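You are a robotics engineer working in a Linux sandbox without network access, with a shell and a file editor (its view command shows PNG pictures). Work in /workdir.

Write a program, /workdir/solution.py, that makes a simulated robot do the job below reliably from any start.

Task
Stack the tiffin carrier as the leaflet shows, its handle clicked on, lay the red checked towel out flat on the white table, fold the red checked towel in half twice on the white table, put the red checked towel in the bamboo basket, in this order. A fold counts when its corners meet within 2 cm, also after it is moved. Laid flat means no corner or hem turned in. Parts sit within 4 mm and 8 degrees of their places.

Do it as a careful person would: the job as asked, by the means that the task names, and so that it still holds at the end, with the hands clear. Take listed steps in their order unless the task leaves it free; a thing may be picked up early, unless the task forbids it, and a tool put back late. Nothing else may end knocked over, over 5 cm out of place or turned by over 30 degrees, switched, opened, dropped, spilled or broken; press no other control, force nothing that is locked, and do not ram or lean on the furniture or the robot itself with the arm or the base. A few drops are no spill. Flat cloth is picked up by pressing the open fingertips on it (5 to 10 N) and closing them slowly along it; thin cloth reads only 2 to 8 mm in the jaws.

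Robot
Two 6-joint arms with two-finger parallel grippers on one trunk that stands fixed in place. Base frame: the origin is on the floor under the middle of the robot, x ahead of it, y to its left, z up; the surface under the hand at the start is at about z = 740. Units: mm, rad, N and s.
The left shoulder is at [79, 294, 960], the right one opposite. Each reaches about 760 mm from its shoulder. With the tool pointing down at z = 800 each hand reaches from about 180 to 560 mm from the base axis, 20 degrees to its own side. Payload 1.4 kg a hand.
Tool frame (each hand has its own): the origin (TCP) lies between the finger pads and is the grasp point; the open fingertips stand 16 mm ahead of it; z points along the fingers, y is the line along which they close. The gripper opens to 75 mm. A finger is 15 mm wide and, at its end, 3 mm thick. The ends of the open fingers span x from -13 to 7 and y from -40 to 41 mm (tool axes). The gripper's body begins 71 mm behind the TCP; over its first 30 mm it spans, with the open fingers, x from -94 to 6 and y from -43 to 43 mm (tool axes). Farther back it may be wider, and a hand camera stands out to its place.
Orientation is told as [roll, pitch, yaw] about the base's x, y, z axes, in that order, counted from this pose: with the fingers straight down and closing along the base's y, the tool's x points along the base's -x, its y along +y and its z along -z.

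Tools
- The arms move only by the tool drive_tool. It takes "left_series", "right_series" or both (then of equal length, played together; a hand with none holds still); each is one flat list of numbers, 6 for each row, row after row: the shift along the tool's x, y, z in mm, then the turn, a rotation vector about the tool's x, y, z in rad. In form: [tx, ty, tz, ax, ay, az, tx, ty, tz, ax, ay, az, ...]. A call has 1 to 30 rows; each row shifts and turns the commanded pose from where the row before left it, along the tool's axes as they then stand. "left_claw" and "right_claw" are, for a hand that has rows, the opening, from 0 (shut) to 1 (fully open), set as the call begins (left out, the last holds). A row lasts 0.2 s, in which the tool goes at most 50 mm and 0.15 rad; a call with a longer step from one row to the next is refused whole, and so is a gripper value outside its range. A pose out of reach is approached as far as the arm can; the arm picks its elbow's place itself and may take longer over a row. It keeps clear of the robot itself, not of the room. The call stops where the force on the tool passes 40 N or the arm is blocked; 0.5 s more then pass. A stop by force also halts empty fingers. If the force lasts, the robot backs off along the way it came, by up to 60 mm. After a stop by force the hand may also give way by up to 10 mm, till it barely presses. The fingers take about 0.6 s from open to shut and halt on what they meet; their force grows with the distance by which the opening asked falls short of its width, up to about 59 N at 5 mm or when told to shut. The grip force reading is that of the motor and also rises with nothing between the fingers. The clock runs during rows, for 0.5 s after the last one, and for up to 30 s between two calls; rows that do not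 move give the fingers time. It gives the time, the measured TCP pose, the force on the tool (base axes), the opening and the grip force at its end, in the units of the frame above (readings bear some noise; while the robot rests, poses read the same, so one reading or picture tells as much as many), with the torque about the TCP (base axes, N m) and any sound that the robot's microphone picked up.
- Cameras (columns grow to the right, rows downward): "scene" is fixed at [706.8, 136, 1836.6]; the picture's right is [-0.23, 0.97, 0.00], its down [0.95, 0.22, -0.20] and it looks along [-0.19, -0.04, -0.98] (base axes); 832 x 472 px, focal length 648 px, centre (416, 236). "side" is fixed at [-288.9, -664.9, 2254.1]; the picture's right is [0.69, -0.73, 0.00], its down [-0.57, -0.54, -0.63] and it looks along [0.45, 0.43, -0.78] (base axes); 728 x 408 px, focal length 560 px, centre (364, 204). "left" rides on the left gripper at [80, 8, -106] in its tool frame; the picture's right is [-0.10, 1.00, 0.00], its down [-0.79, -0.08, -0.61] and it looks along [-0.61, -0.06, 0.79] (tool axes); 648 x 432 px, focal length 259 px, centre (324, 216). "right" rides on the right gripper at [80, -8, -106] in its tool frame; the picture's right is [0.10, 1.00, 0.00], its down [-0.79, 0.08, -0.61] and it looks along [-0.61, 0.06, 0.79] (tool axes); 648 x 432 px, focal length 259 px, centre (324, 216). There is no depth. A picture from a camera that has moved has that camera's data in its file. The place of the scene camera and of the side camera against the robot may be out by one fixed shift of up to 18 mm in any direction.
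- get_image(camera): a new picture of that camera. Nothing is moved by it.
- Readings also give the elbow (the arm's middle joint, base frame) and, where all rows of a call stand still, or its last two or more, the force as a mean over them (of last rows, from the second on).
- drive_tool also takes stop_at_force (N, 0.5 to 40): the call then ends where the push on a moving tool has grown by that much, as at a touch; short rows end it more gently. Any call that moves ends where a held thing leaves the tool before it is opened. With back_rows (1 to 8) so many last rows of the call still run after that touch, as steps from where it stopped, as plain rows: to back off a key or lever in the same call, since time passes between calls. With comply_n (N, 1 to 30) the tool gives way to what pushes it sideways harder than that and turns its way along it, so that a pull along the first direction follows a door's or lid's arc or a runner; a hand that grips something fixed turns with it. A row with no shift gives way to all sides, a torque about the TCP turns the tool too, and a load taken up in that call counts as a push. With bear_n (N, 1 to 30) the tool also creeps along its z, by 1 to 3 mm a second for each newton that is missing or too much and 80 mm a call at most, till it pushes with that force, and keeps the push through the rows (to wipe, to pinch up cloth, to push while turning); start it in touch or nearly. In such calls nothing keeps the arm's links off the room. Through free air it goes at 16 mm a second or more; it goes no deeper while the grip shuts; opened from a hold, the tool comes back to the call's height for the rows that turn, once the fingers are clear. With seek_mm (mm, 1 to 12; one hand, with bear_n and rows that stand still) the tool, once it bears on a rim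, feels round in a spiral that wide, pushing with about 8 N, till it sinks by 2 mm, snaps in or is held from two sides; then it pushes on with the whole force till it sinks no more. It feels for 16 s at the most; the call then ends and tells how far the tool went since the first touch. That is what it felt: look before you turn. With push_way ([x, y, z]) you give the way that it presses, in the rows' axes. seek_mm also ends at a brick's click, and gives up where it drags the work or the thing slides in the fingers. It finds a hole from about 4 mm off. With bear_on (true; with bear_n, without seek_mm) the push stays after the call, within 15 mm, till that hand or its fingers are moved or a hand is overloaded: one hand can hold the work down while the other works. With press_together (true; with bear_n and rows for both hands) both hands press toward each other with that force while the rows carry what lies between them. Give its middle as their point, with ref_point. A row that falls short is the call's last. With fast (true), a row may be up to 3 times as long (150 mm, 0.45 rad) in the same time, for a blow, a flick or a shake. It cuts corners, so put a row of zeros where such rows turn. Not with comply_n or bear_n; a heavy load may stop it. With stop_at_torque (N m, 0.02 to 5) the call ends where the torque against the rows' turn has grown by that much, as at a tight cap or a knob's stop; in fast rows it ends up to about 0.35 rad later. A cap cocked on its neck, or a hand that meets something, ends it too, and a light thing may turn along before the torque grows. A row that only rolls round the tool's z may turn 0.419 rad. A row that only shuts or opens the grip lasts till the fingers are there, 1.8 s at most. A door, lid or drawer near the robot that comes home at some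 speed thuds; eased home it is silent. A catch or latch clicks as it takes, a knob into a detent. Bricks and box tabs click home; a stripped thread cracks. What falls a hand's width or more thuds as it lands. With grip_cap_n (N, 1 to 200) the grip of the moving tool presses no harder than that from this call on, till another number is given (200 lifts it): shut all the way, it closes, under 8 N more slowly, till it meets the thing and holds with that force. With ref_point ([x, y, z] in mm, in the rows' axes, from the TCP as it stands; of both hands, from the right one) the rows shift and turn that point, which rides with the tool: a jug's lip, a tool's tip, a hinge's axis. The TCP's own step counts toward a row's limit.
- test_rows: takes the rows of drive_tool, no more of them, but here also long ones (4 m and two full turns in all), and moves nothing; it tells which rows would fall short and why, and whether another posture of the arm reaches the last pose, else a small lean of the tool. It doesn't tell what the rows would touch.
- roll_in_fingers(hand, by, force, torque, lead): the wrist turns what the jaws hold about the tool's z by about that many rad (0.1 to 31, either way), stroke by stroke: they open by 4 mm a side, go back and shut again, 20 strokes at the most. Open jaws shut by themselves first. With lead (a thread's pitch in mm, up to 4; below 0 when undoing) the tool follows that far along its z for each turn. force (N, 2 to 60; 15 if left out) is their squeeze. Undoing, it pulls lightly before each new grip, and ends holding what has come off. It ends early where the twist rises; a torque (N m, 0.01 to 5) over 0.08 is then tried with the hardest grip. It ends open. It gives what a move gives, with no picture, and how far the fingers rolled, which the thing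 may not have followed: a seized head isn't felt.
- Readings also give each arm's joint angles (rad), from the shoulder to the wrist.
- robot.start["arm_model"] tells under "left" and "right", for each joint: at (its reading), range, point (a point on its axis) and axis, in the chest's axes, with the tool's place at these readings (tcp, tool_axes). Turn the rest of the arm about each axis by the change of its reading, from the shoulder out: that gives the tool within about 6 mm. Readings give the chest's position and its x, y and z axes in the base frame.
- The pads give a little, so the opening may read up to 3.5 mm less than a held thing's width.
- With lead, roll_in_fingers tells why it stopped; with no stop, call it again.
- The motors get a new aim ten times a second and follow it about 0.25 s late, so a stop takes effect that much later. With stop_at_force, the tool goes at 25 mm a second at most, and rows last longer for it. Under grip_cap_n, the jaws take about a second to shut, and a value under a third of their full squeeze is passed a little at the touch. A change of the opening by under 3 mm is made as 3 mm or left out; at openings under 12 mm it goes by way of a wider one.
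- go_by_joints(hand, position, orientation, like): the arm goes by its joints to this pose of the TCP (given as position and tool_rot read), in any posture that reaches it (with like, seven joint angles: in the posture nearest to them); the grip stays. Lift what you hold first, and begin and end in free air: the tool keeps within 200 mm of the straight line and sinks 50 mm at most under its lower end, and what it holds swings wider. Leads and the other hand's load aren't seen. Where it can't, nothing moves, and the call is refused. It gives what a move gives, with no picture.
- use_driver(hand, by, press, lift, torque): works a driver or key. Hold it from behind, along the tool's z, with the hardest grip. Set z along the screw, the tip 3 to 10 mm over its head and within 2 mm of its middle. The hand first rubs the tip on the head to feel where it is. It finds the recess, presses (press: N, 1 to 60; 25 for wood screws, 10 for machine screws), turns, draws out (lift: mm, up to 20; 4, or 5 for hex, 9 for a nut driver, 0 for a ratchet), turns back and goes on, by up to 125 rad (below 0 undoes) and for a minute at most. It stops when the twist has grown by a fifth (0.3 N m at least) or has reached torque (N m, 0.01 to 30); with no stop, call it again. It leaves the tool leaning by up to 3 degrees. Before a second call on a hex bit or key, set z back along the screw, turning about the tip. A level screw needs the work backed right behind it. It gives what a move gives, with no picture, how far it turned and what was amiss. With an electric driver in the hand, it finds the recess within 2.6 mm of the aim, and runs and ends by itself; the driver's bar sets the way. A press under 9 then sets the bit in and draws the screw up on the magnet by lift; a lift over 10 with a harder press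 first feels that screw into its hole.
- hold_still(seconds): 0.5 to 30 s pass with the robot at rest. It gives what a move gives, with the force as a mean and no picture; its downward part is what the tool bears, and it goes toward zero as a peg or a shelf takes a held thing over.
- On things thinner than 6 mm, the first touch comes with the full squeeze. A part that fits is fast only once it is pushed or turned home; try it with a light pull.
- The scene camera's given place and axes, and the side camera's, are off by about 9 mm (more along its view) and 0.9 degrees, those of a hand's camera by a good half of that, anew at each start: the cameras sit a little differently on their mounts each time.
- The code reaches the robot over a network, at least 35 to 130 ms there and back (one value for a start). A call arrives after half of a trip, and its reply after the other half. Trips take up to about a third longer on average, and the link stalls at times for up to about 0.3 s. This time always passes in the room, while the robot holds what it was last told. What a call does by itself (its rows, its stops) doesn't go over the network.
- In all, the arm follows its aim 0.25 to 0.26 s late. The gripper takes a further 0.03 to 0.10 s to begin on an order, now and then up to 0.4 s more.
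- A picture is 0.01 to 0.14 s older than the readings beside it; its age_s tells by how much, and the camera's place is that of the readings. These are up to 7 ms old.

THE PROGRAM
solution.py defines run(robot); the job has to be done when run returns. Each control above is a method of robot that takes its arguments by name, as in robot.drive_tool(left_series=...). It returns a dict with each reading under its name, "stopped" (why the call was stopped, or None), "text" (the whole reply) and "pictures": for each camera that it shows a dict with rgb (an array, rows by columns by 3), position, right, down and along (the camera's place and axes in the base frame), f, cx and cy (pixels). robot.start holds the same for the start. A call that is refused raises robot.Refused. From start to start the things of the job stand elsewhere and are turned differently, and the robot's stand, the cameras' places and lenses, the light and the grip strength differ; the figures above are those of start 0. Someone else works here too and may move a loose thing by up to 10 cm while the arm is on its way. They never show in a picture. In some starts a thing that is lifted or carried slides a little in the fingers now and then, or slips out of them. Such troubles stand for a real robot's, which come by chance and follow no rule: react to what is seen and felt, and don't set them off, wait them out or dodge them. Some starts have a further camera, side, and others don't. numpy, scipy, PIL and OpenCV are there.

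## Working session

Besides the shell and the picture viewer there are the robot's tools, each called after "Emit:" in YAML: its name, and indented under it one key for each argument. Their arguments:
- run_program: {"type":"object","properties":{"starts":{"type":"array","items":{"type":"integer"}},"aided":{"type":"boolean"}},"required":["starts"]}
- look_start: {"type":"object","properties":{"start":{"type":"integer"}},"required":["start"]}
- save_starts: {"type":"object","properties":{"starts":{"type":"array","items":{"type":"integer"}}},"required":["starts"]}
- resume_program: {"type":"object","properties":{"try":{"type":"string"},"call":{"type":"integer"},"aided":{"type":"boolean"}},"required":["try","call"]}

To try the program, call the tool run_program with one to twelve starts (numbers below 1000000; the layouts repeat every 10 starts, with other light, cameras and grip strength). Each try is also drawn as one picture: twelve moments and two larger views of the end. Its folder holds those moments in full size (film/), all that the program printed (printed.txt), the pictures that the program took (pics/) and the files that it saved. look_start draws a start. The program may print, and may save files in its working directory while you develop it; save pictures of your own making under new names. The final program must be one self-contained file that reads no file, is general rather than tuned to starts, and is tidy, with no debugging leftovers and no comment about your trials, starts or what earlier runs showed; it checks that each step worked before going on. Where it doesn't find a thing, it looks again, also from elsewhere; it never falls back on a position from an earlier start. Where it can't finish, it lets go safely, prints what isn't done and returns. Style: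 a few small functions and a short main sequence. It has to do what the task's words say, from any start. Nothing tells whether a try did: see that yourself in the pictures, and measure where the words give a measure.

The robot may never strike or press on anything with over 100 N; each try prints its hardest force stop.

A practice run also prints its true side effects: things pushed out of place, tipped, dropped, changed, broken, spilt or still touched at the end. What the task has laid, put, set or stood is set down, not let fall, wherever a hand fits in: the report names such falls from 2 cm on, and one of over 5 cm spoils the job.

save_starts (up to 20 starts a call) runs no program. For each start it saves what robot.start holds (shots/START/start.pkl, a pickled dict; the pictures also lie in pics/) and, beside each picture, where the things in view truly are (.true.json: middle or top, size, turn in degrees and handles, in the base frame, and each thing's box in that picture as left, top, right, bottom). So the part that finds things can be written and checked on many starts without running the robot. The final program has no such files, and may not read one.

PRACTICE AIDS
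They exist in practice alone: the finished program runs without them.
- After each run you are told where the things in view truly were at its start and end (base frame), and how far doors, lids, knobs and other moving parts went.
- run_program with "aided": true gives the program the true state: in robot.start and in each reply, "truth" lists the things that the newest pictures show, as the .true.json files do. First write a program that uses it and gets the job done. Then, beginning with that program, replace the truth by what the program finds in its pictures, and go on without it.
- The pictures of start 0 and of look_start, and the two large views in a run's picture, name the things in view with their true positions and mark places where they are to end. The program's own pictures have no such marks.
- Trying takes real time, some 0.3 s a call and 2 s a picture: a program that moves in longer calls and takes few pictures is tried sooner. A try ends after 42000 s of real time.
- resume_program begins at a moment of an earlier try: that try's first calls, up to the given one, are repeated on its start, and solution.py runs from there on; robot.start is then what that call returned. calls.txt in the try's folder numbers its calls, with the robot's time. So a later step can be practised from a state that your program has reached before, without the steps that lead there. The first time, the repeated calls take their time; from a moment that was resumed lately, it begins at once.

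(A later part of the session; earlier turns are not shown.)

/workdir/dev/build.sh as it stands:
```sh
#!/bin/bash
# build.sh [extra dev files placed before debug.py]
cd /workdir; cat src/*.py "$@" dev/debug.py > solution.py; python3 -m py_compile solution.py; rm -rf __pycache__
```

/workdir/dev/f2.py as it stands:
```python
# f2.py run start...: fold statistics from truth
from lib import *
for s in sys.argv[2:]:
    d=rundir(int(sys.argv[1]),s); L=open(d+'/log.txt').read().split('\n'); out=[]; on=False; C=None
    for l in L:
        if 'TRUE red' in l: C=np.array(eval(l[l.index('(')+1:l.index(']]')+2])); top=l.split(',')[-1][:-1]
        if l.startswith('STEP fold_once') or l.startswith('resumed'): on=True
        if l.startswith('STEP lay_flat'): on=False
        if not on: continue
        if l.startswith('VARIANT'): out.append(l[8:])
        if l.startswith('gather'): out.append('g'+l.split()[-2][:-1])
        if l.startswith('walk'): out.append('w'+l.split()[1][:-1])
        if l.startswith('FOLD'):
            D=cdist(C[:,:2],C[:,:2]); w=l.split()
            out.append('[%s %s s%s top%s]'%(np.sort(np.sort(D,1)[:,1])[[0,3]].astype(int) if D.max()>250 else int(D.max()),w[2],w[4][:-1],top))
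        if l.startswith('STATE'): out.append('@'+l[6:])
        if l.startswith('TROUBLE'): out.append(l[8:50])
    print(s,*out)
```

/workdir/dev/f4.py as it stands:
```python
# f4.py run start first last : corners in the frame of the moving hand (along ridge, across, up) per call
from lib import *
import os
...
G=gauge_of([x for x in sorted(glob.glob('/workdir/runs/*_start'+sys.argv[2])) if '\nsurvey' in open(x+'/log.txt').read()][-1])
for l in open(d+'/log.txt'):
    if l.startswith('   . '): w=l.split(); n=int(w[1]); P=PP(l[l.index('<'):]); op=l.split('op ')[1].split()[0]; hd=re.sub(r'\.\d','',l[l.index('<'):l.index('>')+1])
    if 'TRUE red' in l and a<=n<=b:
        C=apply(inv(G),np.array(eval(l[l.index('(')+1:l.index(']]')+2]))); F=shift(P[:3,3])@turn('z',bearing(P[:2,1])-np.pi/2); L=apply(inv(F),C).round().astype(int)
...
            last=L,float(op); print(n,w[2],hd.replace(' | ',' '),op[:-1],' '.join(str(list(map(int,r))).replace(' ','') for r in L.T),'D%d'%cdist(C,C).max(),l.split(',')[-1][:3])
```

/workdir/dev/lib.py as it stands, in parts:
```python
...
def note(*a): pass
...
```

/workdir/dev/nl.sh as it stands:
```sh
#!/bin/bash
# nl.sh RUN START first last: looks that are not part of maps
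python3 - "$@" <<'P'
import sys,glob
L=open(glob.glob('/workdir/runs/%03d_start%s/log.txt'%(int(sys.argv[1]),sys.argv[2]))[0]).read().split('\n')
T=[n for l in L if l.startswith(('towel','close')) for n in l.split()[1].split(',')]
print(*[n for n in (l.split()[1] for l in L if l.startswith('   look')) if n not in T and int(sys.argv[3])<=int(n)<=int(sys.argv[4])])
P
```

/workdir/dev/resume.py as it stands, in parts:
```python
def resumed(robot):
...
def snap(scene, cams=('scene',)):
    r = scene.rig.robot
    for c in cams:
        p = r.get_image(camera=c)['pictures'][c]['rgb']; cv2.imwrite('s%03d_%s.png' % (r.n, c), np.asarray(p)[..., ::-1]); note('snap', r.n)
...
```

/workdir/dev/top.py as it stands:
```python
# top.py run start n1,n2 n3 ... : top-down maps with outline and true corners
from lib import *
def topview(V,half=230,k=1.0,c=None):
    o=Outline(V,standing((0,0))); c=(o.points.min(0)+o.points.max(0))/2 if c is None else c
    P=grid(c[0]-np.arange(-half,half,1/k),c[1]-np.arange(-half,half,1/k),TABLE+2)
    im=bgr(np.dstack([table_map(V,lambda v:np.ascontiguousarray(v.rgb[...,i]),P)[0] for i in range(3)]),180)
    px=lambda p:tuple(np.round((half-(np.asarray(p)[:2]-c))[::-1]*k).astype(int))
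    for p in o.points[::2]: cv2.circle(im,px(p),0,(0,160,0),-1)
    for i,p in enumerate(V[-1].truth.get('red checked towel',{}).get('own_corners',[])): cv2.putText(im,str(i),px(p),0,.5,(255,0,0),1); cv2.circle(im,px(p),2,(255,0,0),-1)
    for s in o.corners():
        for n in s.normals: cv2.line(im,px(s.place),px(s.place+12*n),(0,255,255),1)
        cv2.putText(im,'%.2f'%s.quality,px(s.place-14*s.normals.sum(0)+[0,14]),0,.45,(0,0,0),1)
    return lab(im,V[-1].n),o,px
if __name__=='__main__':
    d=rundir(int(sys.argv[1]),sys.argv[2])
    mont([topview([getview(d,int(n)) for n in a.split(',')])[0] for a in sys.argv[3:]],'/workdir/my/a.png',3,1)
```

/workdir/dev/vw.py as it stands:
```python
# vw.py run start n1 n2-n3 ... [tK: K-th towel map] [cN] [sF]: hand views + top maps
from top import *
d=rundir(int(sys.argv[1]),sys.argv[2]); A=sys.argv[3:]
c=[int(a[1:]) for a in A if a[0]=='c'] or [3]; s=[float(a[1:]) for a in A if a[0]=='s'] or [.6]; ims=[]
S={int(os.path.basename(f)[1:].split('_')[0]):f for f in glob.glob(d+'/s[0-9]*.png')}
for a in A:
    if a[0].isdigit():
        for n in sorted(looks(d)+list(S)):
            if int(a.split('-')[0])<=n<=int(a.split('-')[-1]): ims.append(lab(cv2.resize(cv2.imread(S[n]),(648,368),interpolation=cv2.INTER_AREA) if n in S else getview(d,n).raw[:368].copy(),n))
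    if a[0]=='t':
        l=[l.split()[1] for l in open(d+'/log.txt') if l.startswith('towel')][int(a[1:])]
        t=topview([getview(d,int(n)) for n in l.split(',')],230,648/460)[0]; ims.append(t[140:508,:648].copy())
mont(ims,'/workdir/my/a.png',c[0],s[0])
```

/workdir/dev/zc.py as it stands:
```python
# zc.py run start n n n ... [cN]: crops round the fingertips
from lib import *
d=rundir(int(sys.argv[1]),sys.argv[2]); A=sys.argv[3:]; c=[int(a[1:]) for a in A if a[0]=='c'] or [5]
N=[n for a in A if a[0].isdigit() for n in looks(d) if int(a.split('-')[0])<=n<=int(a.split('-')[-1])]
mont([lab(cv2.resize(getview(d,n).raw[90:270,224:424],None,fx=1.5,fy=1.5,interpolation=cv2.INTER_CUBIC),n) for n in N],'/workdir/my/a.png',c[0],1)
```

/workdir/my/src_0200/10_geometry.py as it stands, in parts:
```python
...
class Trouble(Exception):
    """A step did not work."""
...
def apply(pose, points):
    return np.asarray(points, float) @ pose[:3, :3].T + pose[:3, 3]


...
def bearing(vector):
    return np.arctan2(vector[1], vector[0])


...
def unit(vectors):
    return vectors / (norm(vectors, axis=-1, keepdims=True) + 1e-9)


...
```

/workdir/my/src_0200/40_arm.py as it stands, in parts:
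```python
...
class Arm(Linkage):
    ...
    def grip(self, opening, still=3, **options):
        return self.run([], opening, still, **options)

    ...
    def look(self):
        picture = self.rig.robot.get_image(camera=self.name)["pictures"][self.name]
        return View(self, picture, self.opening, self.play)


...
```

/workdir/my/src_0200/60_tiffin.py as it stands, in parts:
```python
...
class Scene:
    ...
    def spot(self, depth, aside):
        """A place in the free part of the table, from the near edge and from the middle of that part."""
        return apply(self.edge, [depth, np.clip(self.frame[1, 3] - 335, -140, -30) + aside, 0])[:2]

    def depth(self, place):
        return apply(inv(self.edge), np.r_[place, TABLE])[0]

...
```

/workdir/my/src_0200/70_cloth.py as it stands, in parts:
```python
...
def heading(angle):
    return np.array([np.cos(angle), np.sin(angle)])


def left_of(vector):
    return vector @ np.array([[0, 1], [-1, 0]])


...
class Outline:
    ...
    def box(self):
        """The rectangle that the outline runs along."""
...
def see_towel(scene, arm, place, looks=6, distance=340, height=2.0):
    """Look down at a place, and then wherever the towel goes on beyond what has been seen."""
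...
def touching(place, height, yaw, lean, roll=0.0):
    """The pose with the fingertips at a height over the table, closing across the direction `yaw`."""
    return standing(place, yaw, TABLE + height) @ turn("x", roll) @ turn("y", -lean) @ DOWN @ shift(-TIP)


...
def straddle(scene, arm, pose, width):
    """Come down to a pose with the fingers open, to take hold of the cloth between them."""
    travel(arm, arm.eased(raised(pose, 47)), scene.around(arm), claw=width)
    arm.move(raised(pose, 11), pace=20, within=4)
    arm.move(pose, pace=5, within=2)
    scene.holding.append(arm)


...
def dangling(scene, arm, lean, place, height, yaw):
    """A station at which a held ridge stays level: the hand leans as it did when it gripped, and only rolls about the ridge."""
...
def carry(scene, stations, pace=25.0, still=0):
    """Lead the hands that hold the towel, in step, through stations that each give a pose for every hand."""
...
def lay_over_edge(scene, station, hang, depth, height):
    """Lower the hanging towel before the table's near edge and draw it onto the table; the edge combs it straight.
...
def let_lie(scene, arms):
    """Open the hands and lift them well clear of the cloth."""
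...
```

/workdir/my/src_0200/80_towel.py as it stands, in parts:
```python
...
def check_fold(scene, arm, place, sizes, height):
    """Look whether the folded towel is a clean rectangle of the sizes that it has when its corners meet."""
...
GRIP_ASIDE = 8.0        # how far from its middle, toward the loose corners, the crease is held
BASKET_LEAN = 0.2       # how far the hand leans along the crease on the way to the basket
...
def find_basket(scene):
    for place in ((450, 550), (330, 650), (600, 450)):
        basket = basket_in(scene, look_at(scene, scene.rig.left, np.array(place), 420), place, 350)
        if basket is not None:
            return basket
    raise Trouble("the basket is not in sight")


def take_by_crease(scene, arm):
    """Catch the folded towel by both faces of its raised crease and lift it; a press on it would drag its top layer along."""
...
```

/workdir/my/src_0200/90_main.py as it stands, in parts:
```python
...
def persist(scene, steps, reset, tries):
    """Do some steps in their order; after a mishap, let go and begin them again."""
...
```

```bash
cd /workdir/dev; cat > x27.py <<'EOF'
def leave_lip(scene, arm, lean):
    let_lie(scene, [arm])
def hanging(arm, place, height, yaw):
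    poses = [touching(place, height, yaw, lean) for lean in np.arange(0.4, 0.9, 0.03)]
    return {arm: next(filter(arm.comfortable, poses), poses[-1])}
def take_by_corner(scene, arm):
    for height in (8, 5, 3):
        packet = see_towel(scene, arm, scene.towel.middle, distance=400, height=10).box()
        way = unit(packet.axes.sum(0))
        place, yaw = packet.middle + packet.sizes / 2 @ packet.axes - 17 * way, bearing(way) - np.pi / 2
        pose = touching(place, height, yaw, 0.4, 0.15)
        straddle(scene, arm, pose, 50)
        arm.look()
        arm.grip(20, 1); arm.look()
        arm.grip(0, 1)
        note('took', arm.opening, arm.look().n)
        if arm.opening > 1.5:
            carry(scene, [hanging(arm, place - back * way, lift, yaw) for back, lift in ((15, 70), (60, 160), (80, 235))], pace=15, still=3)
            arm.look()
            return
        let_lie(scene, [arm])
    raise Trouble('no catch')
def put_in_basket(scene):
    arm, basket = scene.rig.left, find_basket(scene)
    take_by_corner(scene, arm)
    snap(scene, ('side',))
    yaw = bearing(basket[:2, 0]) + np.pi / 4; way = left_of(heading(yaw))
    passing = [hanging(arm, scene.frame[:2, 3] + offset, 235, y) for offset, y in (((115, -150), -0.6), ((165, 0), -0.1))]
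    stations = [hanging(arm, basket[:2, 3] + out * way, height, yaw) for out, height in ((-150, 235), (-110, 205), (-30, 135), (50, 50), (95, 14))]
    carry(scene, passing + stations[:1], still=3, pace=20); arm.look(); snap(scene, ('side',))
    carry(scene, stations[1:3], pace=15); arm.look()
    carry(scene, stations[3:], pace=15); arm.look()
    let_lie(scene, [arm])
    check_fold(scene, arm, basket[:2, 3], scene.towel.sizes, 12)
def run(robot):
    scene = resumed(robot)
    global snap
    if 'side' not in str(robot.start.get('text')): snap = lambda *a: 0
    persist(scene, [fold_again, put_in_basket], lambda scene: None, tries=1)
EOF
./build.sh dev/resume.py dev/x27.py
```

```text
(no output)
```

Emit:
resume_program:
  try: "042_start65"
  call: 554
  aided: true

```text
start 65: the program ran to its end; ended at 878 s after 70 calls; force stops 0; side effects: none; picture: runs/060_start65/film.png
truly, at the start (base frame, mm): tiffin frame middle [416.0, 352.0, 831.0], turned -90.0 degrees; rice tier middle [466.0, 29.0, 766.0], turned 1.0 degrees; rendang tier middle [439.0, 195.0, 766.0], turned 175.0 degrees; green bean tier middle [569.0, 353.0, 766.0], turned -97.0 degrees; tiffin lid middle [642.0, 22.0, 753.0], turned 119.0 degrees; tiffin handle middle [580.0, 185.0, 749.0], turned -99.0 degrees; red checked towel middle [466.0, -245.0, 760.0], its own corners [[522.0, -164.0, 751.0], [500.0, -269.0, 741.0], [382.0, -347.0, 741.0], [472.0, -179.0, 741.0]], 20% lying open; white table top [737.0, 340.0, 740.0], turned -90.0 degrees; towel basket top [479.0, 593.0, 744.0], turned -92.0 degrees
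truly, at the end (base frame, mm): tiffin frame middle [416.0, 351.0, 831.0], turned -90.0 degrees; rice tier middle [415.0, 350.0, 770.0], turned 90.0 degrees; rendang tier middle [415.0, 350.0, 816.0], turned -89.0 degrees; green bean tier middle [415.0, 350.0, 862.0], turned -89.0 degrees; tiffin lid middle [417.0, 352.0, 895.0], turned 114.0 degrees; tiffin handle middle [416.0, 351.0, 923.0], turned 91.0 degrees; red checked towel middle [505.0, 619.0, 757.0], its own corners [[586.0, 562.0, 753.0], [590.0, 645.0, 745.0], [589.0, 624.0, 777.0], [587.0, 567.0, 782.0]], 23% lying open; white table top [737.0, 340.0, 740.0], turned -90.0 degrees; towel basket top [479.0, 593.0, 744.0], turned -92.0 degrees; bamboo basket middle [479.0, 593.0, 757.0], turned -92.0 degrees
```

```bash
cd /workdir/dev; python3 f2.py 60 65 | cut -c1-200; python3 zc.py 60 65 $(./nl.sh 60 65 595 722) c5; T=3 python3 f4.py 60 65 584 724 | cut -c1-200 | tail -30
```

```text
65 g3.0 w3.8 w3.5 w3.5 [21 [166.3,163.4] s18.6 top761] @592 [83 [179.8,158.8] s14.4 top800] @624
584 r <450 23 858 y91 p-8 r-3> 19.7 [-76,-83,-71,-74] [158,140,154,159] [-110,-118,-118,-116] D21 761
607 l <458 88 747 y-51 p-22 r9> 19.2 [-4,14,-5,-6] [-216,-209,-211,-217] [2,-7,-6,-5] D21 760
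609 l <459 87 747 y-51 p-22 r9> 3.0 [0,19,1,-1] [-202,-199,-200,-204] [2,-6,-6,-4] D20 758
611 l <398 35 967 y-48 p-21 r0> 3.0 [41,58,50,44] [-6,5,15,7] [-202,-205,-206,-206] D23 977
611 l <398 35 967 y-48 p-21 r0> 3.0 [42,54,48,41] [-5,4,15,7] [-201,-205,-207,-207] D21 977
613 l <563 466 978 y41 p-33 r-0> 2.7 [47,62,55,47] [-3,9,16,8] [-201,-202,-205,-205] D21 988
613 l <563 466 978 y41 p-33 r-0> 2.7 [43,60,54,47] [1,16,22,15] [-201,-202,-205,-204] D24 988
615 l <483 559 871 y43 p-22 r-0> 2.7 [61,93,89,60] [-110,-76,-79,-106] [-107,-104,-105,-113] D47 877
617 l <403 654 760 y42 p-24 r0> 2.7 [57,117,101,61] [-187,-129,-144,-184] [-7,-15,17,22] D87 801
619 l <403 653 759 y42 p-23 r-0> 19.7 [58,117,102,62] [-186,-128,-143,-184] [-6,-14,18,23] D86 800
```

View /workdir/my/a.png

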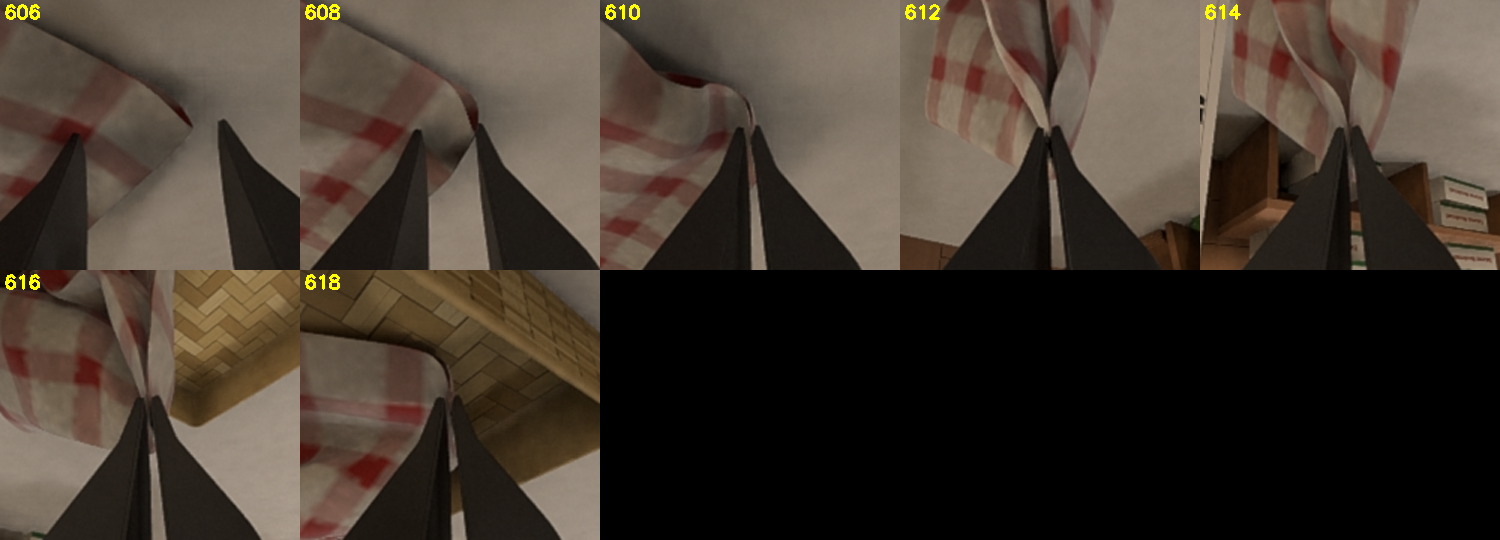

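```bash
cd /workdir/dev; python3 vw.py 60 65 612 614 616 618 622 c3 s0.7; ls ../runs/060_start65/pics | tail -8
```

```text
668_left.json
668_left.png
671_left.json
671_left.png
675_left.json
675_left.png
677_left.json
677_left.png
```

View /workdir/my/a.png

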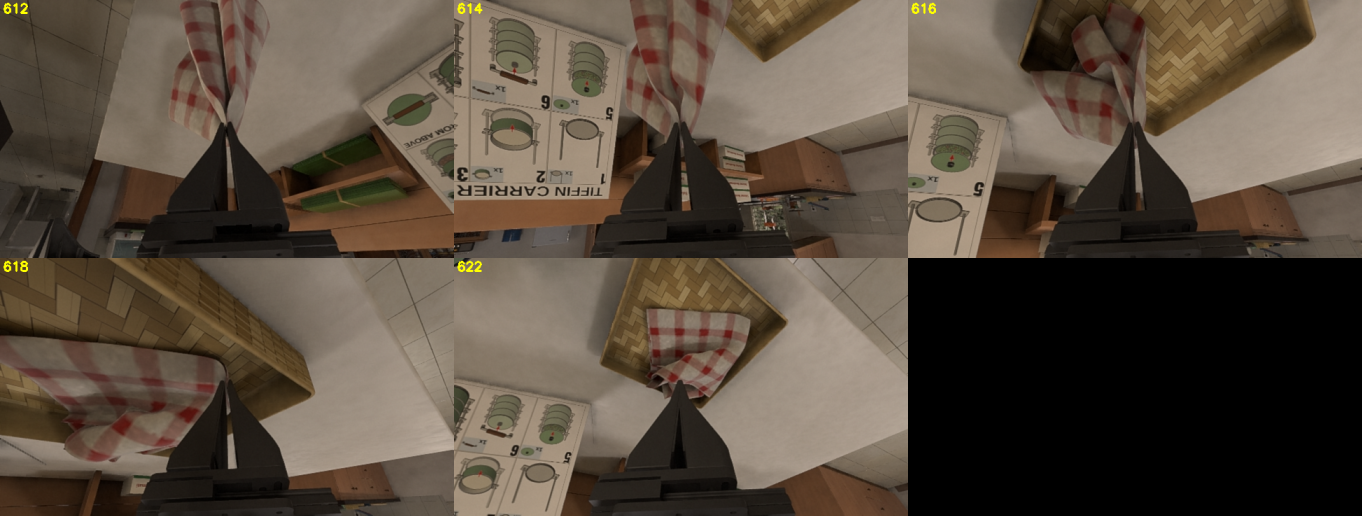

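```bash
cd /workdir/dev; ls -d ../runs/04[3-9]* ../runs/05* | tr '\n' ' '; echo; cat f4.py; for r in 50 51 52 53 54 55 56; do for s in 65 69; do if [ -d ../runs/0${r}_start$s ]; then echo "== $r $s"; T=3 python3 f4.py $r $s 584 924 | grep ' l <' | uniq -w3 | cut -c1-130 | tail -7; fi; done; done
```

```text
../runs/043_start69 ../runs/044_start65 ../runs/045_start69 ../runs/046_start65 ../runs/047_start65 ../runs/048_start69 ../runs/049_start65 ../runs/050_start65 ../runs/051_start65 ../runs/052_start65 ../runs/053_start65 ../runs/054_start65 ../runs/055_start65 ../runs/056_start69 ../runs/057_start65 ../runs/058_start65 ../runs/059_start65 
# f4.py run start first last : corners in the frame of the moving hand (along ridge, across, up) per call
from lib import *
import os
T=float(os.environ.get("T",4)); d=rundir(int(sys.argv[1]),sys.argv[2]); a,b=map(int,sys.argv[3:5]); n=0; last=None
G=gauge_of([x for x in sorted(glob.glob('/workdir/runs/*_start'+sys.argv[2])) if '\nsurvey' in open(x+'/log.txt').read()][-1])
for l in open(d+'/log.txt'):
    if l.startswith('   . '): w=l.split(); n=int(w[1]); P=PP(l[l.index('<'):]); op=l.split('op ')[1].split()[0]; hd=re.sub(r'\.\d','',l[l.index('<'):l.index('>')+1])
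    if 'TRUE red' in l and a<=n<=b:
        C=apply(inv(G),np.array(eval(l[l.index('(')+1:l.index(']]')+2]))); F=shift(P[:3,3])@turn('z',bearing(P[:2,1])-np.pi/2); L=apply(inv(F),C).round().astype(int)
        if last is None or abs(L-last[0]).max()>T or abs(float(op)-last[1])>1:
            last=L,float(op); print(n,w[2],hd.replace(' | ',' '),op[:-1],' '.join(str(list(map(int,r))).replace(' ','') for r in L.T),'D%d'%cdist(C,C).max(),l.split(',')[-1][:3])
== 50 65
635 l <411 1 955 y-88 p-10 r5> 1.9 [30,17,17,25] [20,37,23,1] [-159,-169,-171,-173] D36 970
637 l <436 579 968 y-3 p-12 r10> 1.9 [27,14,11,19] [25,46,27,7] [-162,-174,-178,-181] D39 976
638 l <587 518 967 y93 p-9 r-32> 1.6 [28,11,8,4] [6,21,3,-15] [-164,-178,-183,-184] D37 977
640 l <615 572 939 y94 p-8 r-40> 1.6 [26,6,1,-3] [-6,14,-6,-23] [-164,-180,-184,-184] D39 953
641 l <413 593 762 y93 p-10 r-35> 1.6 [42,12,1,0] [-134,-159,-159,-161] [-17,-17,7,14] D58 809
643 l <408 590 758 y93 p-9 r-34> 19.7 [45,13,2,1] [-141,-165,-164,-165] [-13,-13,10,18] D58 795
644 l <404 588 859 y93 p-9 r-32> 19.7 [45,13,2,1] [-146,-169,-169,-170] [-115,-115,-92,-84] D58 792
== 51 65
613 l <496 9 750 y-99 p-11 r13> 3.0 [81,86,81,81] [-153,-138,-148,-154] [-1,-9,-8,-7] D17 764
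615 l <428 20 956 y-98 p-11 r6> 2.7 [70,66,63,55] [-14,20,8,-4] [-158,-163,-166,-167] D34 967
617 l <439 581 967 y3 p-11 r8> 2.7 [65,46,45,44] [-15,12,-3,-7] [-166,-176,-177,-179] D35 970
618 l <589 517 965 y93 p-10 r-31> 2.4 [76,64,61,61] [-15,-12,-20,-26] [-158,-170,-170,-169] D21 969
620 l <619 578 938 y94 p-8 r-41> 2.4 [69,60,57,57] [-20,-18,-26,-33] [-159,-171,-171,-169] D20 943
621 l <407 592 757 y93 p-10 r-33> 2.4 [103,76,80,83] [-136,-153,-151,-153] [-12,-12,-12,-10] D32 768
623 l <404 592 757 y93 p-9 r-33> 20.5 [102,74,78,82] [-138,-155,-154,-156] [-10,-12,-11,-10] D32 764
== 52 65
640 l <452 22 745 y-88 p-11 r13> 14.3 [81,82,80,79] [-147,-140,-146,-150] [5,-4,-3,-2] D11 754
648 l <451 23 742 y-87 p-11 r12> 0.0 [80,81,79,79] [-139,-133,-139,-142] [7,-2,-1,0] D10 753
650 l <380 21 956 y-85 p-10 r-1> 0.0 [84,86,83,83] [-68,-62,-68,-71] [-206,-215,-214,-213] D10 754
== 53 65
607 l <464 16 748 y-96 p-11 r12> 50.0 [83,88,83,84] [-154,-137,-146,-154] [-1,-8,-8,-7] D18 759
613 l <441 17 749 y-97 p-10 r13> 50.0 [87,91,87,88] [-147,-130,-138,-146] [-1,-8,-8,-8] D18 758
615 l <418 21 761 y-96 p-10 r10> 50.0 [91,95,91,92] [-127,-111,-118,-126] [-13,-20,-20,-20] D18 767
617 l <411 19 777 y-96 p-11 r12> 50.0 [87,91,88,88] [-119,-103,-111,-119] [-29,-36,-36,-36] D17 759
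== 54 65
606 l <484 -33 743 y-90 p-7 r9> 0.0 [31,22,18,26] [-162,-159,-167,-170] [5,-2,-2,0] D15 760
608 l <478 -28 785 y-89 p-8 r10> 0.0 [34,25,21,30] [-157,-153,-161,-165] [-37,-44,-44,-42] D15 760
613 l <483 24 742 y-89 p-1 r2> 0.0 [89,81,76,84] [-159,-159,-167,-169] [8,-1,-1,2] D16 759
615 l <478 27 783 y-89 p-2 r4> 0.0 [91,83,79,87] [-154,-154,-162,-164] [-34,-42,-42,-40] D16 760
621 l <482 80 742 y-89 p-0 r0> 0.0 [143,135,132,139] [-158,-158,-166,-168] [8,-1,-1,2] D16 757
623 l <478 83 781 y-89 p0 r-0> 0.0 [146,139,135,142] [-154,-155,-163,-164] [-32,-40,-40,-38] D16 758
634 l <408 26 757 y-92 p-10 r12> 56.4 [95,89,86,93] [-100,-97,-106,-107] [-9,-17,-17,-14] D13 759
== 55 65
625 l <324 604 947 y87 p-11 r-0> 2.7 [108,74,74,74] [-8,19,10,0] [-108,-151,-153,-153] D61 979
626 l <531 605 761 y90 p-12 r-14> 3.0 [88,66,71,72] [99,153,143,141] [4,-8,-13,-14] D59 795
628 l <529 604 757 y90 p-12 r-14> 20.0 [89,66,71,72] [98,153,143,141] [7,-5,-10,-12] D61 792
629 l <532 601 858 y91 p-12 r-15> 20.0 [92,69,74,76] [100,156,146,144] [-94,-106,-111,-113] D61 766
644 l <571 654 750 y94 p-17 r-27> 0.0 [32,11,13,14] [138,189,183,181] [14,1,-3,-5] D56 766
653 l <566 596 750 y92 p-11 r-20> 0.0 [96,76,78,79] [134,186,180,178] [15,2,-2,-4] D56 766
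655 l <562 592 795 y92 p-11 r-19> 0.0 [100,81,83,84] [130,181,175,173] [-30,-43,-47,-48] D56 765
== 56 69
729 l <330 435 961 y91 p-10 r-1> 3.0 [44,48,65,47] [-29,-23,16,-39] [-160,-158,-155,-135] D60 979
731 l <316 463 946 y92 p-12 r-0> 3.0 [46,51,68,50] [-25,-18,17,-38] [-160,-157,-153,-134] D60 964
732 l <520 476 759 y91 p-10 r0> 3.0 [34,18,48,54] [145,144,151,119] [-15,-10,-15,-15] D43 787
734 l <520 476 758 y91 p-10 r0> 20.0 [32,17,46,53] [147,145,153,120] [-13,-8,-13,-13] D44 780
735 l <523 477 858 y92 p-11 r-1> 20.0 [33,18,47,54] [149,148,154,122] [-113,-108,-113,-113] D44 777
755 l <555 465 746 y90 p-2 r-5> 0.0 [38,23,52,61] [175,172,179,150] [-2,3,-2,-2] D44 773
757 l <553 464 797 y90 p-2 r-7> 0.0 [39,24,53,62] [173,171,178,148] [-52,-47,-52,-52] D44 775
```

```bash
cd /workdir/dev; for r in 44 45 46 47 48 49 57 58; do for s in 65 69; do if [ -d ../runs/0${r}_start$s ]; then echo "== $r $s"; T=3 python3 f4.py $r $s 584 924 | grep ' l <' | uniq -w3 | awk '{ if ($9+0>1 && $9+0<5) print }' | cut -c1-130 | tail -6; fi; done; done; cat f6.py | head -30
```

```text
== 44 65
608 l <477 20 743 y-100 p-17 r-1> 3.0 [85,82,79,83] [-133,-139,-144,-148] [6,-3,-2,0] D15 772
610 l <414 33 956 y-101 p-17 r3> 3.0 [76,69,72,75] [-44,10,-3,-15] [-121,-156,-152,-152] D64 979
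612 l <447 579 968 y1 p-18 r6> 3.0 [67,55,65,68] [-42,25,11,0] [-128,-162,-159,-159] D75 986
613 l <588 514 966 y95 p-15 r-28> 3.0 [59,33,37,44] [-41,29,21,13] [-127,-167,-164,-164] D84 980
615 l <618 572 948 y98 p-13 r-39> 3.0 [50,27,28,34] [-44,26,12,5] [-128,-170,-167,-166] D84 959
616 l <410 586 754 y88 p-17 r-1> 2.7 [109,73,72,76] [-109,-145,-149,-150] [-8,-9,-8,-7] D53 782
== 45 69
730 l <503 28 744 y-97 p-26 r1> 3.2 [85,88,88,84] [-144,-141,-129,-122] [0,-3,-3,12] D25 769
734 l <439 34 961 y-98 p-25 r2> 3.2 [57,57,55,68] [-1,12,23,-4] [-166,-165,-163,-130] D44 981
736 l <463 456 967 y1 p-26 r-0> 3.2 [63,59,56,74] [-15,3,17,-10] [-163,-163,-160,-124] D48 990
737 l <399 585 962 y1 p-26 r-0> 3.2 [59,55,54,70] [-16,-1,12,-12] [-165,-165,-162,-127] D45 985
739 l <458 616 950 y3 p-26 r-0> 3.2 [42,41,42,69] [5,18,29,-3] [-167,-166,-162,-127] D54 972
740 l <474 407 759 y4 p-26 r-2> 3.2 [40,35,53,92] [158,159,158,105] [-14,-11,-14,-14] D78 790
== 46 65
635 l <465 3 746 y-107 p-17 r5> 2.7 [89,83,79,85] [-132,-127,-138,-144] [3,-5,-5,-3] D17 769
637 l <398 25 965 y-106 p-17 r-0> 2.7 [52,33,29,42] [12,37,22,0] [-136,-164,-167,-165] D42 986
639 l <435 578 968 y-2 p-17 r4> 2.7 [46,17,23,30] [18,46,25,8] [-141,-167,-172,-171] D47 984
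640 l <587 515 959 y95 p-15 r-27> 2.7 [58,25,28,37] [7,21,14,-13] [-141,-172,-171,-169] D47 974
642 l <619 573 949 y98 p-13 r-38> 2.7 [48,15,21,26] [0,11,6,-20] [-143,-174,-173,-170] D46 961
643 l <416 585 755 y87 p-17 r-2> 2.7 [95,58,64,63] [-119,-150,-150,-153] [-10,-10,-10,-8] D47 775
== 47 65
622 l <437 579 965 y-1 p-17 r3> 3.2 [64,62,65,65] [-14,32,21,-2] [-158,-160,-164,-164] D46 976
623 l <588 516 962 y95 p-15 r-27> 3.0 [65,43,54,59] [-9,35,35,-4] [-156,-166,-165,-164] D50 970
625 l <619 572 949 y98 p-13 r-39> 3.0 [57,27,49,53] [-5,26,26,-7] [-157,-170,-167,-166] D45 957
626 l <423 587 762 y88 p-18 r-3> 3.0 [83,65,81,72] [-144,-139,-140,-147] [-7,-17,-17,-16] D21 778
== 48 69
733 l <491 5 747 y-96 p-11 r4> 2.0 [87,88,89,82] [-152,-148,-137,-126] [-4,-7,-7,8] D29 768
752 l <417 8 955 y-96 p-10 r5> 2.5 [75,84,83,54] [-23,-16,4,-37] [-165,-161,-166,-136] D58 970
754 l <438 458 964 y6 p-11 r-0> 2.5 [66,76,81,47] [-41,-35,-20,-50] [-165,-161,-165,-134] D54 981
755 l <594 405 961 y96 p-10 r-23> 2.5 [61,70,73,43] [-43,-34,-20,-54] [-166,-163,-168,-133] D56 976
757 l <470 602 937 y-2 p-10 r23> 2.5 [54,67,59,38] [-23,-17,-1,-34] [-170,-165,-172,-141] D50 951
758 l <481 411 768 y2 p-13 r-0> 2.5 [77,86,78,50] [142,140,152,118] [-24,-23,-21,-24] D43 785
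== 49 65
632 l <427 22 957 y-94 p-10 r6> 2.7 [63,64,61,60] [-17,23,14,-4] [-159,-163,-168,-169] D40 967
634 l <437 578 965 y3 p-11 r8> 2.4 [68,61,58,56] [-29,7,-3,-18] [-162,-168,-173,-172] D37 971
635 l <585 517 960 y92 p-9 r-30> 2.7 [71,67,63,64] [-13,3,-9,-13] [-161,-170,-173,-171] D18 966
637 l <621 575 951 y95 p-8 r-42> 2.7 [68,62,61,62] [-21,-10,-22,-24] [-160,-172,-172,-169] D17 955
638 l <418 589 757 y87 p-11 r-2> 2.7 [83,85,75,76] [-151,-135,-151,-152] [-4,-12,-12,-10] D19 770
== 57 65
633 l <494 10 747 y-91 p-11 r12> 3.2 [73,75,75,71] [-153,-141,-146,-153] [1,-7,-5,-5] D14 762
635 l <424 12 956 y-90 p-10 r5> 3.2 [75,72,72,63] [-6,17,9,0] [-152,-157,-158,-163] D23 968
637 l <432 581 967 y3 p-11 r8> 3.0 [68,62,71,64] [-15,4,1,-8] [-158,-165,-163,-166] D20 973
638 l <583 529 961 y93 p-9 r-30> 3.0 [49,47,44,44] [3,33,14,-10] [-158,-171,-170,-169] D42 965
640 l <616 580 945 y95 p-8 r-41> 3.0 [48,39,38,41] [-7,26,3,-22] [-158,-173,-171,-168] D48 948
641 l <415 596 757 y87 p-11 r-2> 2.7 [85,66,81,80] [-144,-145,-143,-146] [-10,-12,-12,-11] D19 769
== 58 65
612 l <498 7 760 y-96 p-11 r13> 2.2 [77,84,77,76] [-146,-126,-143,-147] [-10,-19,-19,-17] D22 774
614 l <424 15 946 y-94 p-10 r5> 2.2 [60,61,63,58] [15,41,27,20] [-160,-159,-167,-168] D26 955
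616 l <429 579 969 y3 p-11 r9> 2.2 [64,64,65,62] [-2,27,15,0] [-163,-164,-170,-171] D29 973
617 l <325 565 961 y87 p-10 r-0> 2.2 [74,62,65,58] [-29,-2,-15,-22] [-159,-169,-172,-172] D30 966
619 l <323 600 948 y87 p-11 r-0> 2.2 [76,62,66,61] [-19,7,-4,-11] [-159,-168,-172,-173] D31 953
620 l <535 603 762 y90 p-12 r-14> 2.2 [87,59,65,64] [136,158,156,153] [-18,-8,-10,-12] D36 779
# f6.py run:start ... : corners in polar form about the fingertips (stack order on the table: bottom..top) through take, hang, landing
from lib import *
import os
for a in sys.argv[1:]:
    r,s=a.split(':'); d=rundir(int(r),s)
    G=gauge_of([x for x in sorted(glob.glob('/workdir/runs/*_start'+s)) if '\nsurvey' in open(x+'/log.txt').read()][-1])
    rows=[]; on=False; C=None; P=None
    for l in open(d+'/log.txt'):
        if l.startswith('STEP put_in'): on=True; o=np.argsort(C[:,2],kind='stable'); rows=[]
        if l.startswith('   . '): w=l.split(); n=int(w[1]); P=PP(l[l.index('<'):]); op=float(l.split('op ')[1].split()[0]); hd=re.sub(r'\.\d','',l[l.index('|')+2:l.index('>')]); rows.append([n,P,op,hd,C])
        if 'TRUE red' in l:
            C=apply(inv(G),np.array(eval(l[l.index('(')+1:l.index(']]')+2])))
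            if rows: rows[-1][4]=C
        if on and l.startswith('TROUBLE'): break
    if not on: continue
    held=[i for i,x in enumerate(rows) if 0.5<x[2]<10]
    if not held: continue
    high=[i for i in held if rows[i][1][2,3]>920]; W=max(x[2] for x in rows[max(0,held[0]-9):held[0]])
    first=max(i for i in range(held[0]) if rows[i][2]>W-2)
    print(a,'W%d'%W)
    for name,i in zip(('pre','took','hang','last','laid'),(first,held[0],*(high[:1]+high[-1:] or held[-1:]*2),held[-1])):
        n,P,op,hd,C=rows[i]; F=shift(P[:3,3])@turn('z',bearing(P[:2,1])-np.pi/2); L=apply(inv(F),C)[o]; R=norm(L,axis=1); A=abs(np.arcsin(L[:,0]/R))*172
        print('  %-4s %4.1f %-16s r%d%s t%d%s D%d'%(name,op,hd,R.mean(),np.round(R-R.mean()).astype(int),A.mean(),np.round(A-A.mean()).astype(int),cdist(C,C).max()))
```

```bash
cd /workdir/dev; cat > x28.py <<'EOF'
def leave_lip(scene, arm, lean):
    let_lie(scene, [arm])
def cycle(scene):
    arm = scene.rig.left
    take_by_crease(scene, arm)
    aside = 18 - scene.spot(0, 0)[1]
    lay_over_edge(scene, lambda depth, height: dangling(scene, arm, BASKET_LEAN, scene.spot(depth, aside), height, -np.pi / 2), 186, 160, 10)
    arm.look()
    let_lie(scene, [arm])
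def put_in_basket(scene):
    arm, basket = scene.rig.left, find_basket(scene)
    take_by_crease(scene, arm)
    way = (scene.frame, (135, -80), -1.4), (scene.frame, (135, 80), -1.4), (basket, (-30, 0), 0)
    passing = [dangling(scene, arm, BASKET_LEAN, pose[:2, 3] + offset, 225, yaw) for pose, offset, yaw in way]
    before = max(-60, 186 - scene.edge[0, 3]) - scene.depth(basket[:2, 3])
    stations = [dangling(scene, arm, BASKET_LEAN, apply(basket, [ahead, GRIP_ASIDE, 0])[:2], height, bearing(basket[:2, 1]))
                for ahead, height in ((-60, 225), (before, 215), (before, 100), (-110, 65), (-50, 50), (30, 25), (70, 15))]
    carry(scene, passing[:2], still=1); arm.look()
    carry(scene, passing[2:] + stations[:2], still=5); arm.look()
    carry(scene, stations[2:], pace=15); arm.look()
    let_lie(scene, [arm])
    check_fold(scene, arm, basket[:2, 3], scene.towel.sizes, 12)
def run(robot):
    scene = resumed(robot)
    persist(scene, [fold_again, cycle, cycle, put_in_basket], lambda scene: None, tries=1)
EOF
./build.sh dev/resume.py dev/x28.py
```

```text
(no output)
```

Emit:
resume_program:
  try: "042_start65"
  call: 554
  aided: true

```text
start 65: the program ran to its end; ended at 1007 s after 163 calls; force stops 0; side effects: none; picture: runs/061_start65/film.png
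truly, at the start (base frame, mm): tiffin frame middle [416.0, 352.0, 831.0], turned -90.0 degrees; rice tier middle [466.0, 29.0, 766.0], turned 1.0 degrees; rendang tier middle [439.0, 195.0, 766.0], turned 175.0 degrees; green bean tier middle [569.0, 353.0, 766.0], turned -97.0 degrees; tiffin lid middle [642.0, 22.0, 753.0], turned 119.0 degrees; tiffin handle middle [580.0, 185.0, 749.0], turned -99.0 degrees; red checked towel middle [466.0, -245.0, 760.0], its own corners [[522.0, -164.0, 751.0], [500.0, -269.0, 741.0], [382.0, -347.0, 741.0], [472.0, -179.0, 741.0]], 20% lying open; white table top [737.0, 340.0, 740.0], turned -90.0 degrees; towel basket top [479.0, 593.0, 744.0], turned -92.0 degrees
truly, at the end (base frame, mm): tiffin frame middle [416.0, 351.0, 831.0], turned -90.0 degrees; rice tier middle [415.0, 350.0, 770.0], turned 90.0 degrees; rendang tier middle [415.0, 350.0, 816.0], turned -89.0 degrees; green bean tier middle [415.0, 350.0, 862.0], turned -89.0 degrees; tiffin lid middle [417.0, 352.0, 895.0], turned 114.0 degrees; tiffin handle middle [416.0, 351.0, 923.0], turned 91.0 degrees; red checked towel middle [424.0, 604.0, 758.0], its own corners [[460.0, 703.0, 745.0], [392.0, 690.0, 749.0], [286.0, 660.0, 713.0], [304.0, 604.0, 721.0]], 33% lying open; white table top [737.0, 340.0, 740.0], turned -90.0 degrees; towel basket top [479.0, 593.0, 744.0], turned -92.0 degrees; bamboo basket middle [479.0, 593.0, 757.0], turned -92.0 degrees
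^^^^^^^^^^^^^^^^^^^^^^^^^^^^^^^^^^^^^^^^^^^^^^^
  File "solution.py", line 1820, in check_fold
    raise Trouble("the towel's corners do not meet")
<run_path>.Trouble: the towel's corners do not meet
```

```bash
cd /workdir/dev; python3 f2.py 61 65 | cut -c1-200; python3 zc.py 61 65 $(./nl.sh 61 65 595 722) c5; T=5 python3 f4.py 61 65 582 824 | uniq -w3 | cut -c1-200 | tail -40
```

```text
65 g4.9 w3.5 w3.8 w3.5 [19 [166.8,163.8] s18.8 top760] @593 [184 [253.3,141.0] s27.0 top788] @714 the towel's corners do not meet (put_in_ba
582 r <245 16 925 y89 p-5 r0> 3.5 [-55,-36,-62,-59] [17,-65,-22,3] [-145,-135,-146,-148] D84 952
583 r <445 22 760 y90 p-6 r-0> 3.5 [-84,-89,-82,-84] [144,125,136,143] [-12,-19,-18,-16] D20 787
584 r <446 23 758 y90 p-6 r-0> 20.5 [-84,-89,-82,-84] [146,126,137,145] [-10,-18,-16,-16] D21 782
585 r <448 23 858 y91 p-9 r-3> 20.5 [-84,-89,-82,-84] [147,128,140,147] [-109,-117,-116,-115] D21 760
605 l <453 16 748 y-90 p-11 r11> 45.6 [74,80,72,74] [-152,-133,-145,-152] [0,-8,-6,-6] D21 759
607 l <452 16 748 y-90 p-11 r11> 19.4 [75,80,73,75] [-152,-133,-145,-152] [1,-7,-6,-5] D21 758
609 l <454 16 749 y-90 p-11 r12> 3.0 [73,81,74,73] [-153,-135,-147,-153] [1,-8,-6,-5] D21 764
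611 l <385 16 962 y-88 p-11 r-0> 3.0 [69,69,69,62] [-8,21,12,-4] [-154,-157,-160,-162] D29 972
613 l <242 17 924 y-89 p-11 r-0> 3.0 [68,63,67,58] [-2,33,22,3] [-153,-155,-159,-162] D35 935
614 l <458 15 753 y-89 p-11 r0> 3.0 [83,80,84,80] [-149,-144,-146,-150] [-5,-13,-12,-10] D9 764
616 l <458 15 753 y-90 p-11 r0> 20.0 [83,80,84,80] [-150,-144,-147,-150] [-3,-12,-11,-9] D11 759
617 l <459 15 863 y-90 p-11 r0> 20.0 [84,81,85,81] [-149,-144,-146,-150] [-114,-122,-122,-120] D10 756
628 l <457 13 747 y-89 p-11 r11> 19.7 [74,73,76,72] [-147,-144,-147,-150] [4,-6,-5,-4] D10 762
630 l <458 13 747 y-89 p-11 r11> 3.0 [79,72,76,72] [-134,-145,-148,-151] [2,-7,-6,-5] D19 772
632 l <387 14 955 y-88 p-11 r2> 3.0 [70,54,66,61] [13,21,21,6] [-131,-163,-158,-159] D36 975
634 l <246 17 926 y-89 p-11 r0> 3.0 [74,49,61,59] [12,32,31,14] [-128,-161,-155,-157] D45 948
635 l <457 14 754 y-90 p-11 r0> 3.0 [97,74,86,79] [-118,-151,-144,-148] [-6,-13,-12,-10] D40 775
637 l <457 14 752 y-90 p-11 r0> 20.0 [97,74,86,80] [-118,-151,-144,-148] [-4,-11,-10,-8] D40 768
638 l <456 14 861 y-90 p-11 r0> 20.0 [97,75,86,80] [-118,-151,-144,-148] [-114,-120,-120,-118] D40 766
652 l <459 17 747 y-84 p-11 r12> 20.2 [84,57,69,62] [-133,-162,-156,-160] [1,-6,-5,-3] D40 766
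654 l <460 17 746 y-84 p-11 r12> 1.9 [85,56,69,62] [-133,-166,-161,-164] [0,-6,-5,-4] D44 765
656 l <458 17 746 y-84 p-11 r12> 19.7 [86,57,70,63] [-132,-165,-159,-163] [0,-5,-4,-3] D43 764
657 l <455 19 847 y-84 p-10 r11> 20.0 [88,59,72,66] [-130,-162,-157,-160] [-101,-106,-105,-104] D43 763
668 l <453 15 747 y-84 p-11 r11> 19.7 [84,55,67,61] [-125,-158,-152,-155] [-1,-6,-5,-4] D43 763
670 l <456 13 746 y-85 p-11 r12> 1.9 [83,53,66,59] [-134,-167,-162,-165] [-2,-6,-5,-4] D44 764
672 l <455 14 746 y-85 p-11 r11> 20.0 [82,53,66,59] [-134,-167,-162,-165] [-1,-6,-5,-4] D44 763
692 l <456 8 744 y-86 p-12 r13> 19.7 [75,50,62,56] [-116,-160,-155,-159] [0,-4,-2,-2] D51 765
694 l <459 7 745 y-86 p-12 r13> 2.7 [69,49,62,55] [-103,-164,-158,-162] [2,-4,-3,-2] D64 778
696 l <382 6 951 y-83 p-10 r-2> 2.7 [78,55,38,40] [-39,45,-34,-41] [-93,-173,-210,-210] D123 972
698 l <533 420 965 y-82 p-10 r13> 2.7 [59,55,31,36] [-38,23,-70,-75] [-106,-179,-225,-225] D126 976
700 l <296 599 954 y87 p-11 r-0> 2.7 [65,49,-145,-156] [-33,46,-126,-122] [-110,-182,-210,-186] D265 960
701 l <253 603 952 y87 p-11 r-0> 2.7 [56,60,-135,-149] [-40,26,-140,-130] [-109,-182,-208,-177] D261 958
703 l <530 594 761 y89 p-12 r-10> 2.7 [94,76,48,-7] [91,147,260,240] [-16,-16,-48,-40] D181 788
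705 l <532 595 760 y90 p-12 r-10> 19.7 [98,83,49,-6] [89,157,262,242] [-16,-12,-48,-40] D186 788
```

View /workdir/my/a.png

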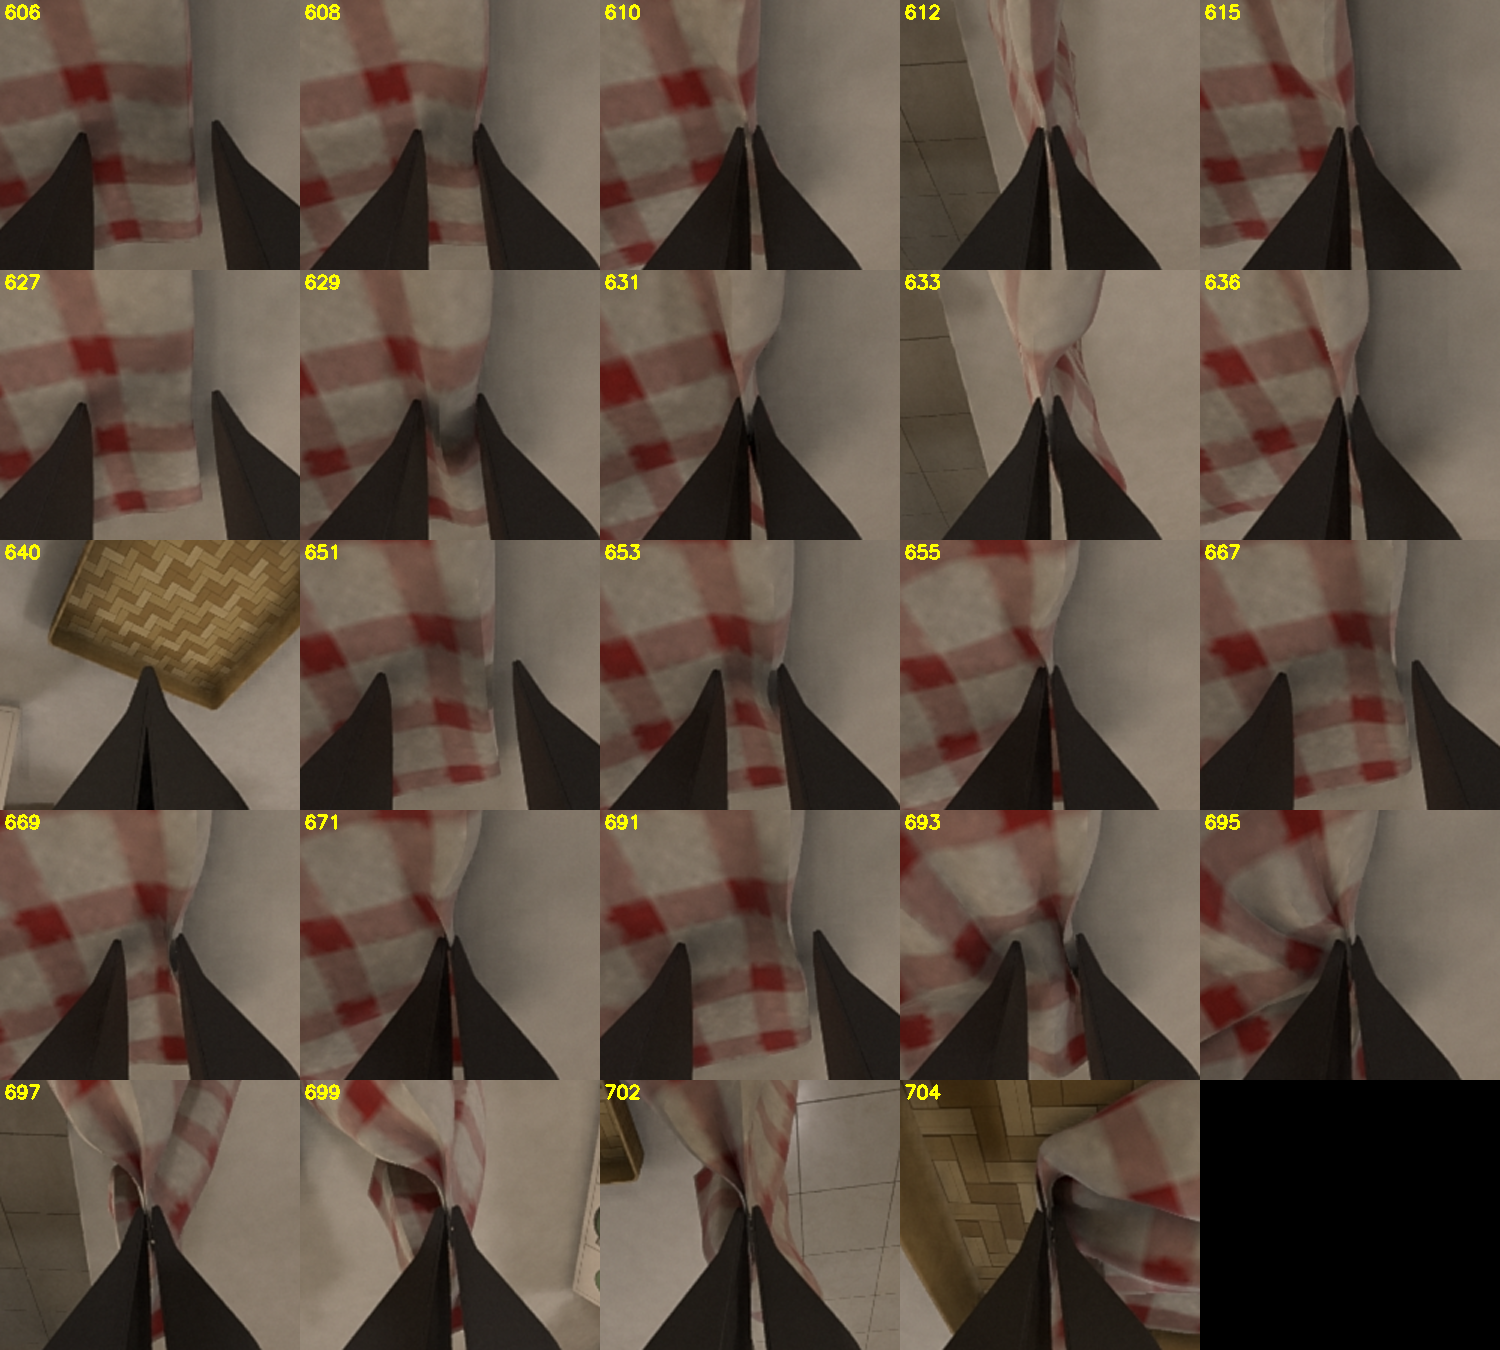

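```bash
cd /workdir/dev; sed -i 's/\[fold_again, cycle, cycle, put_in_basket\]/[fold_again, put_in_basket]/' x28.py; ./build.sh dev/resume.py dev/x28.py
```

```text
(no output)
```

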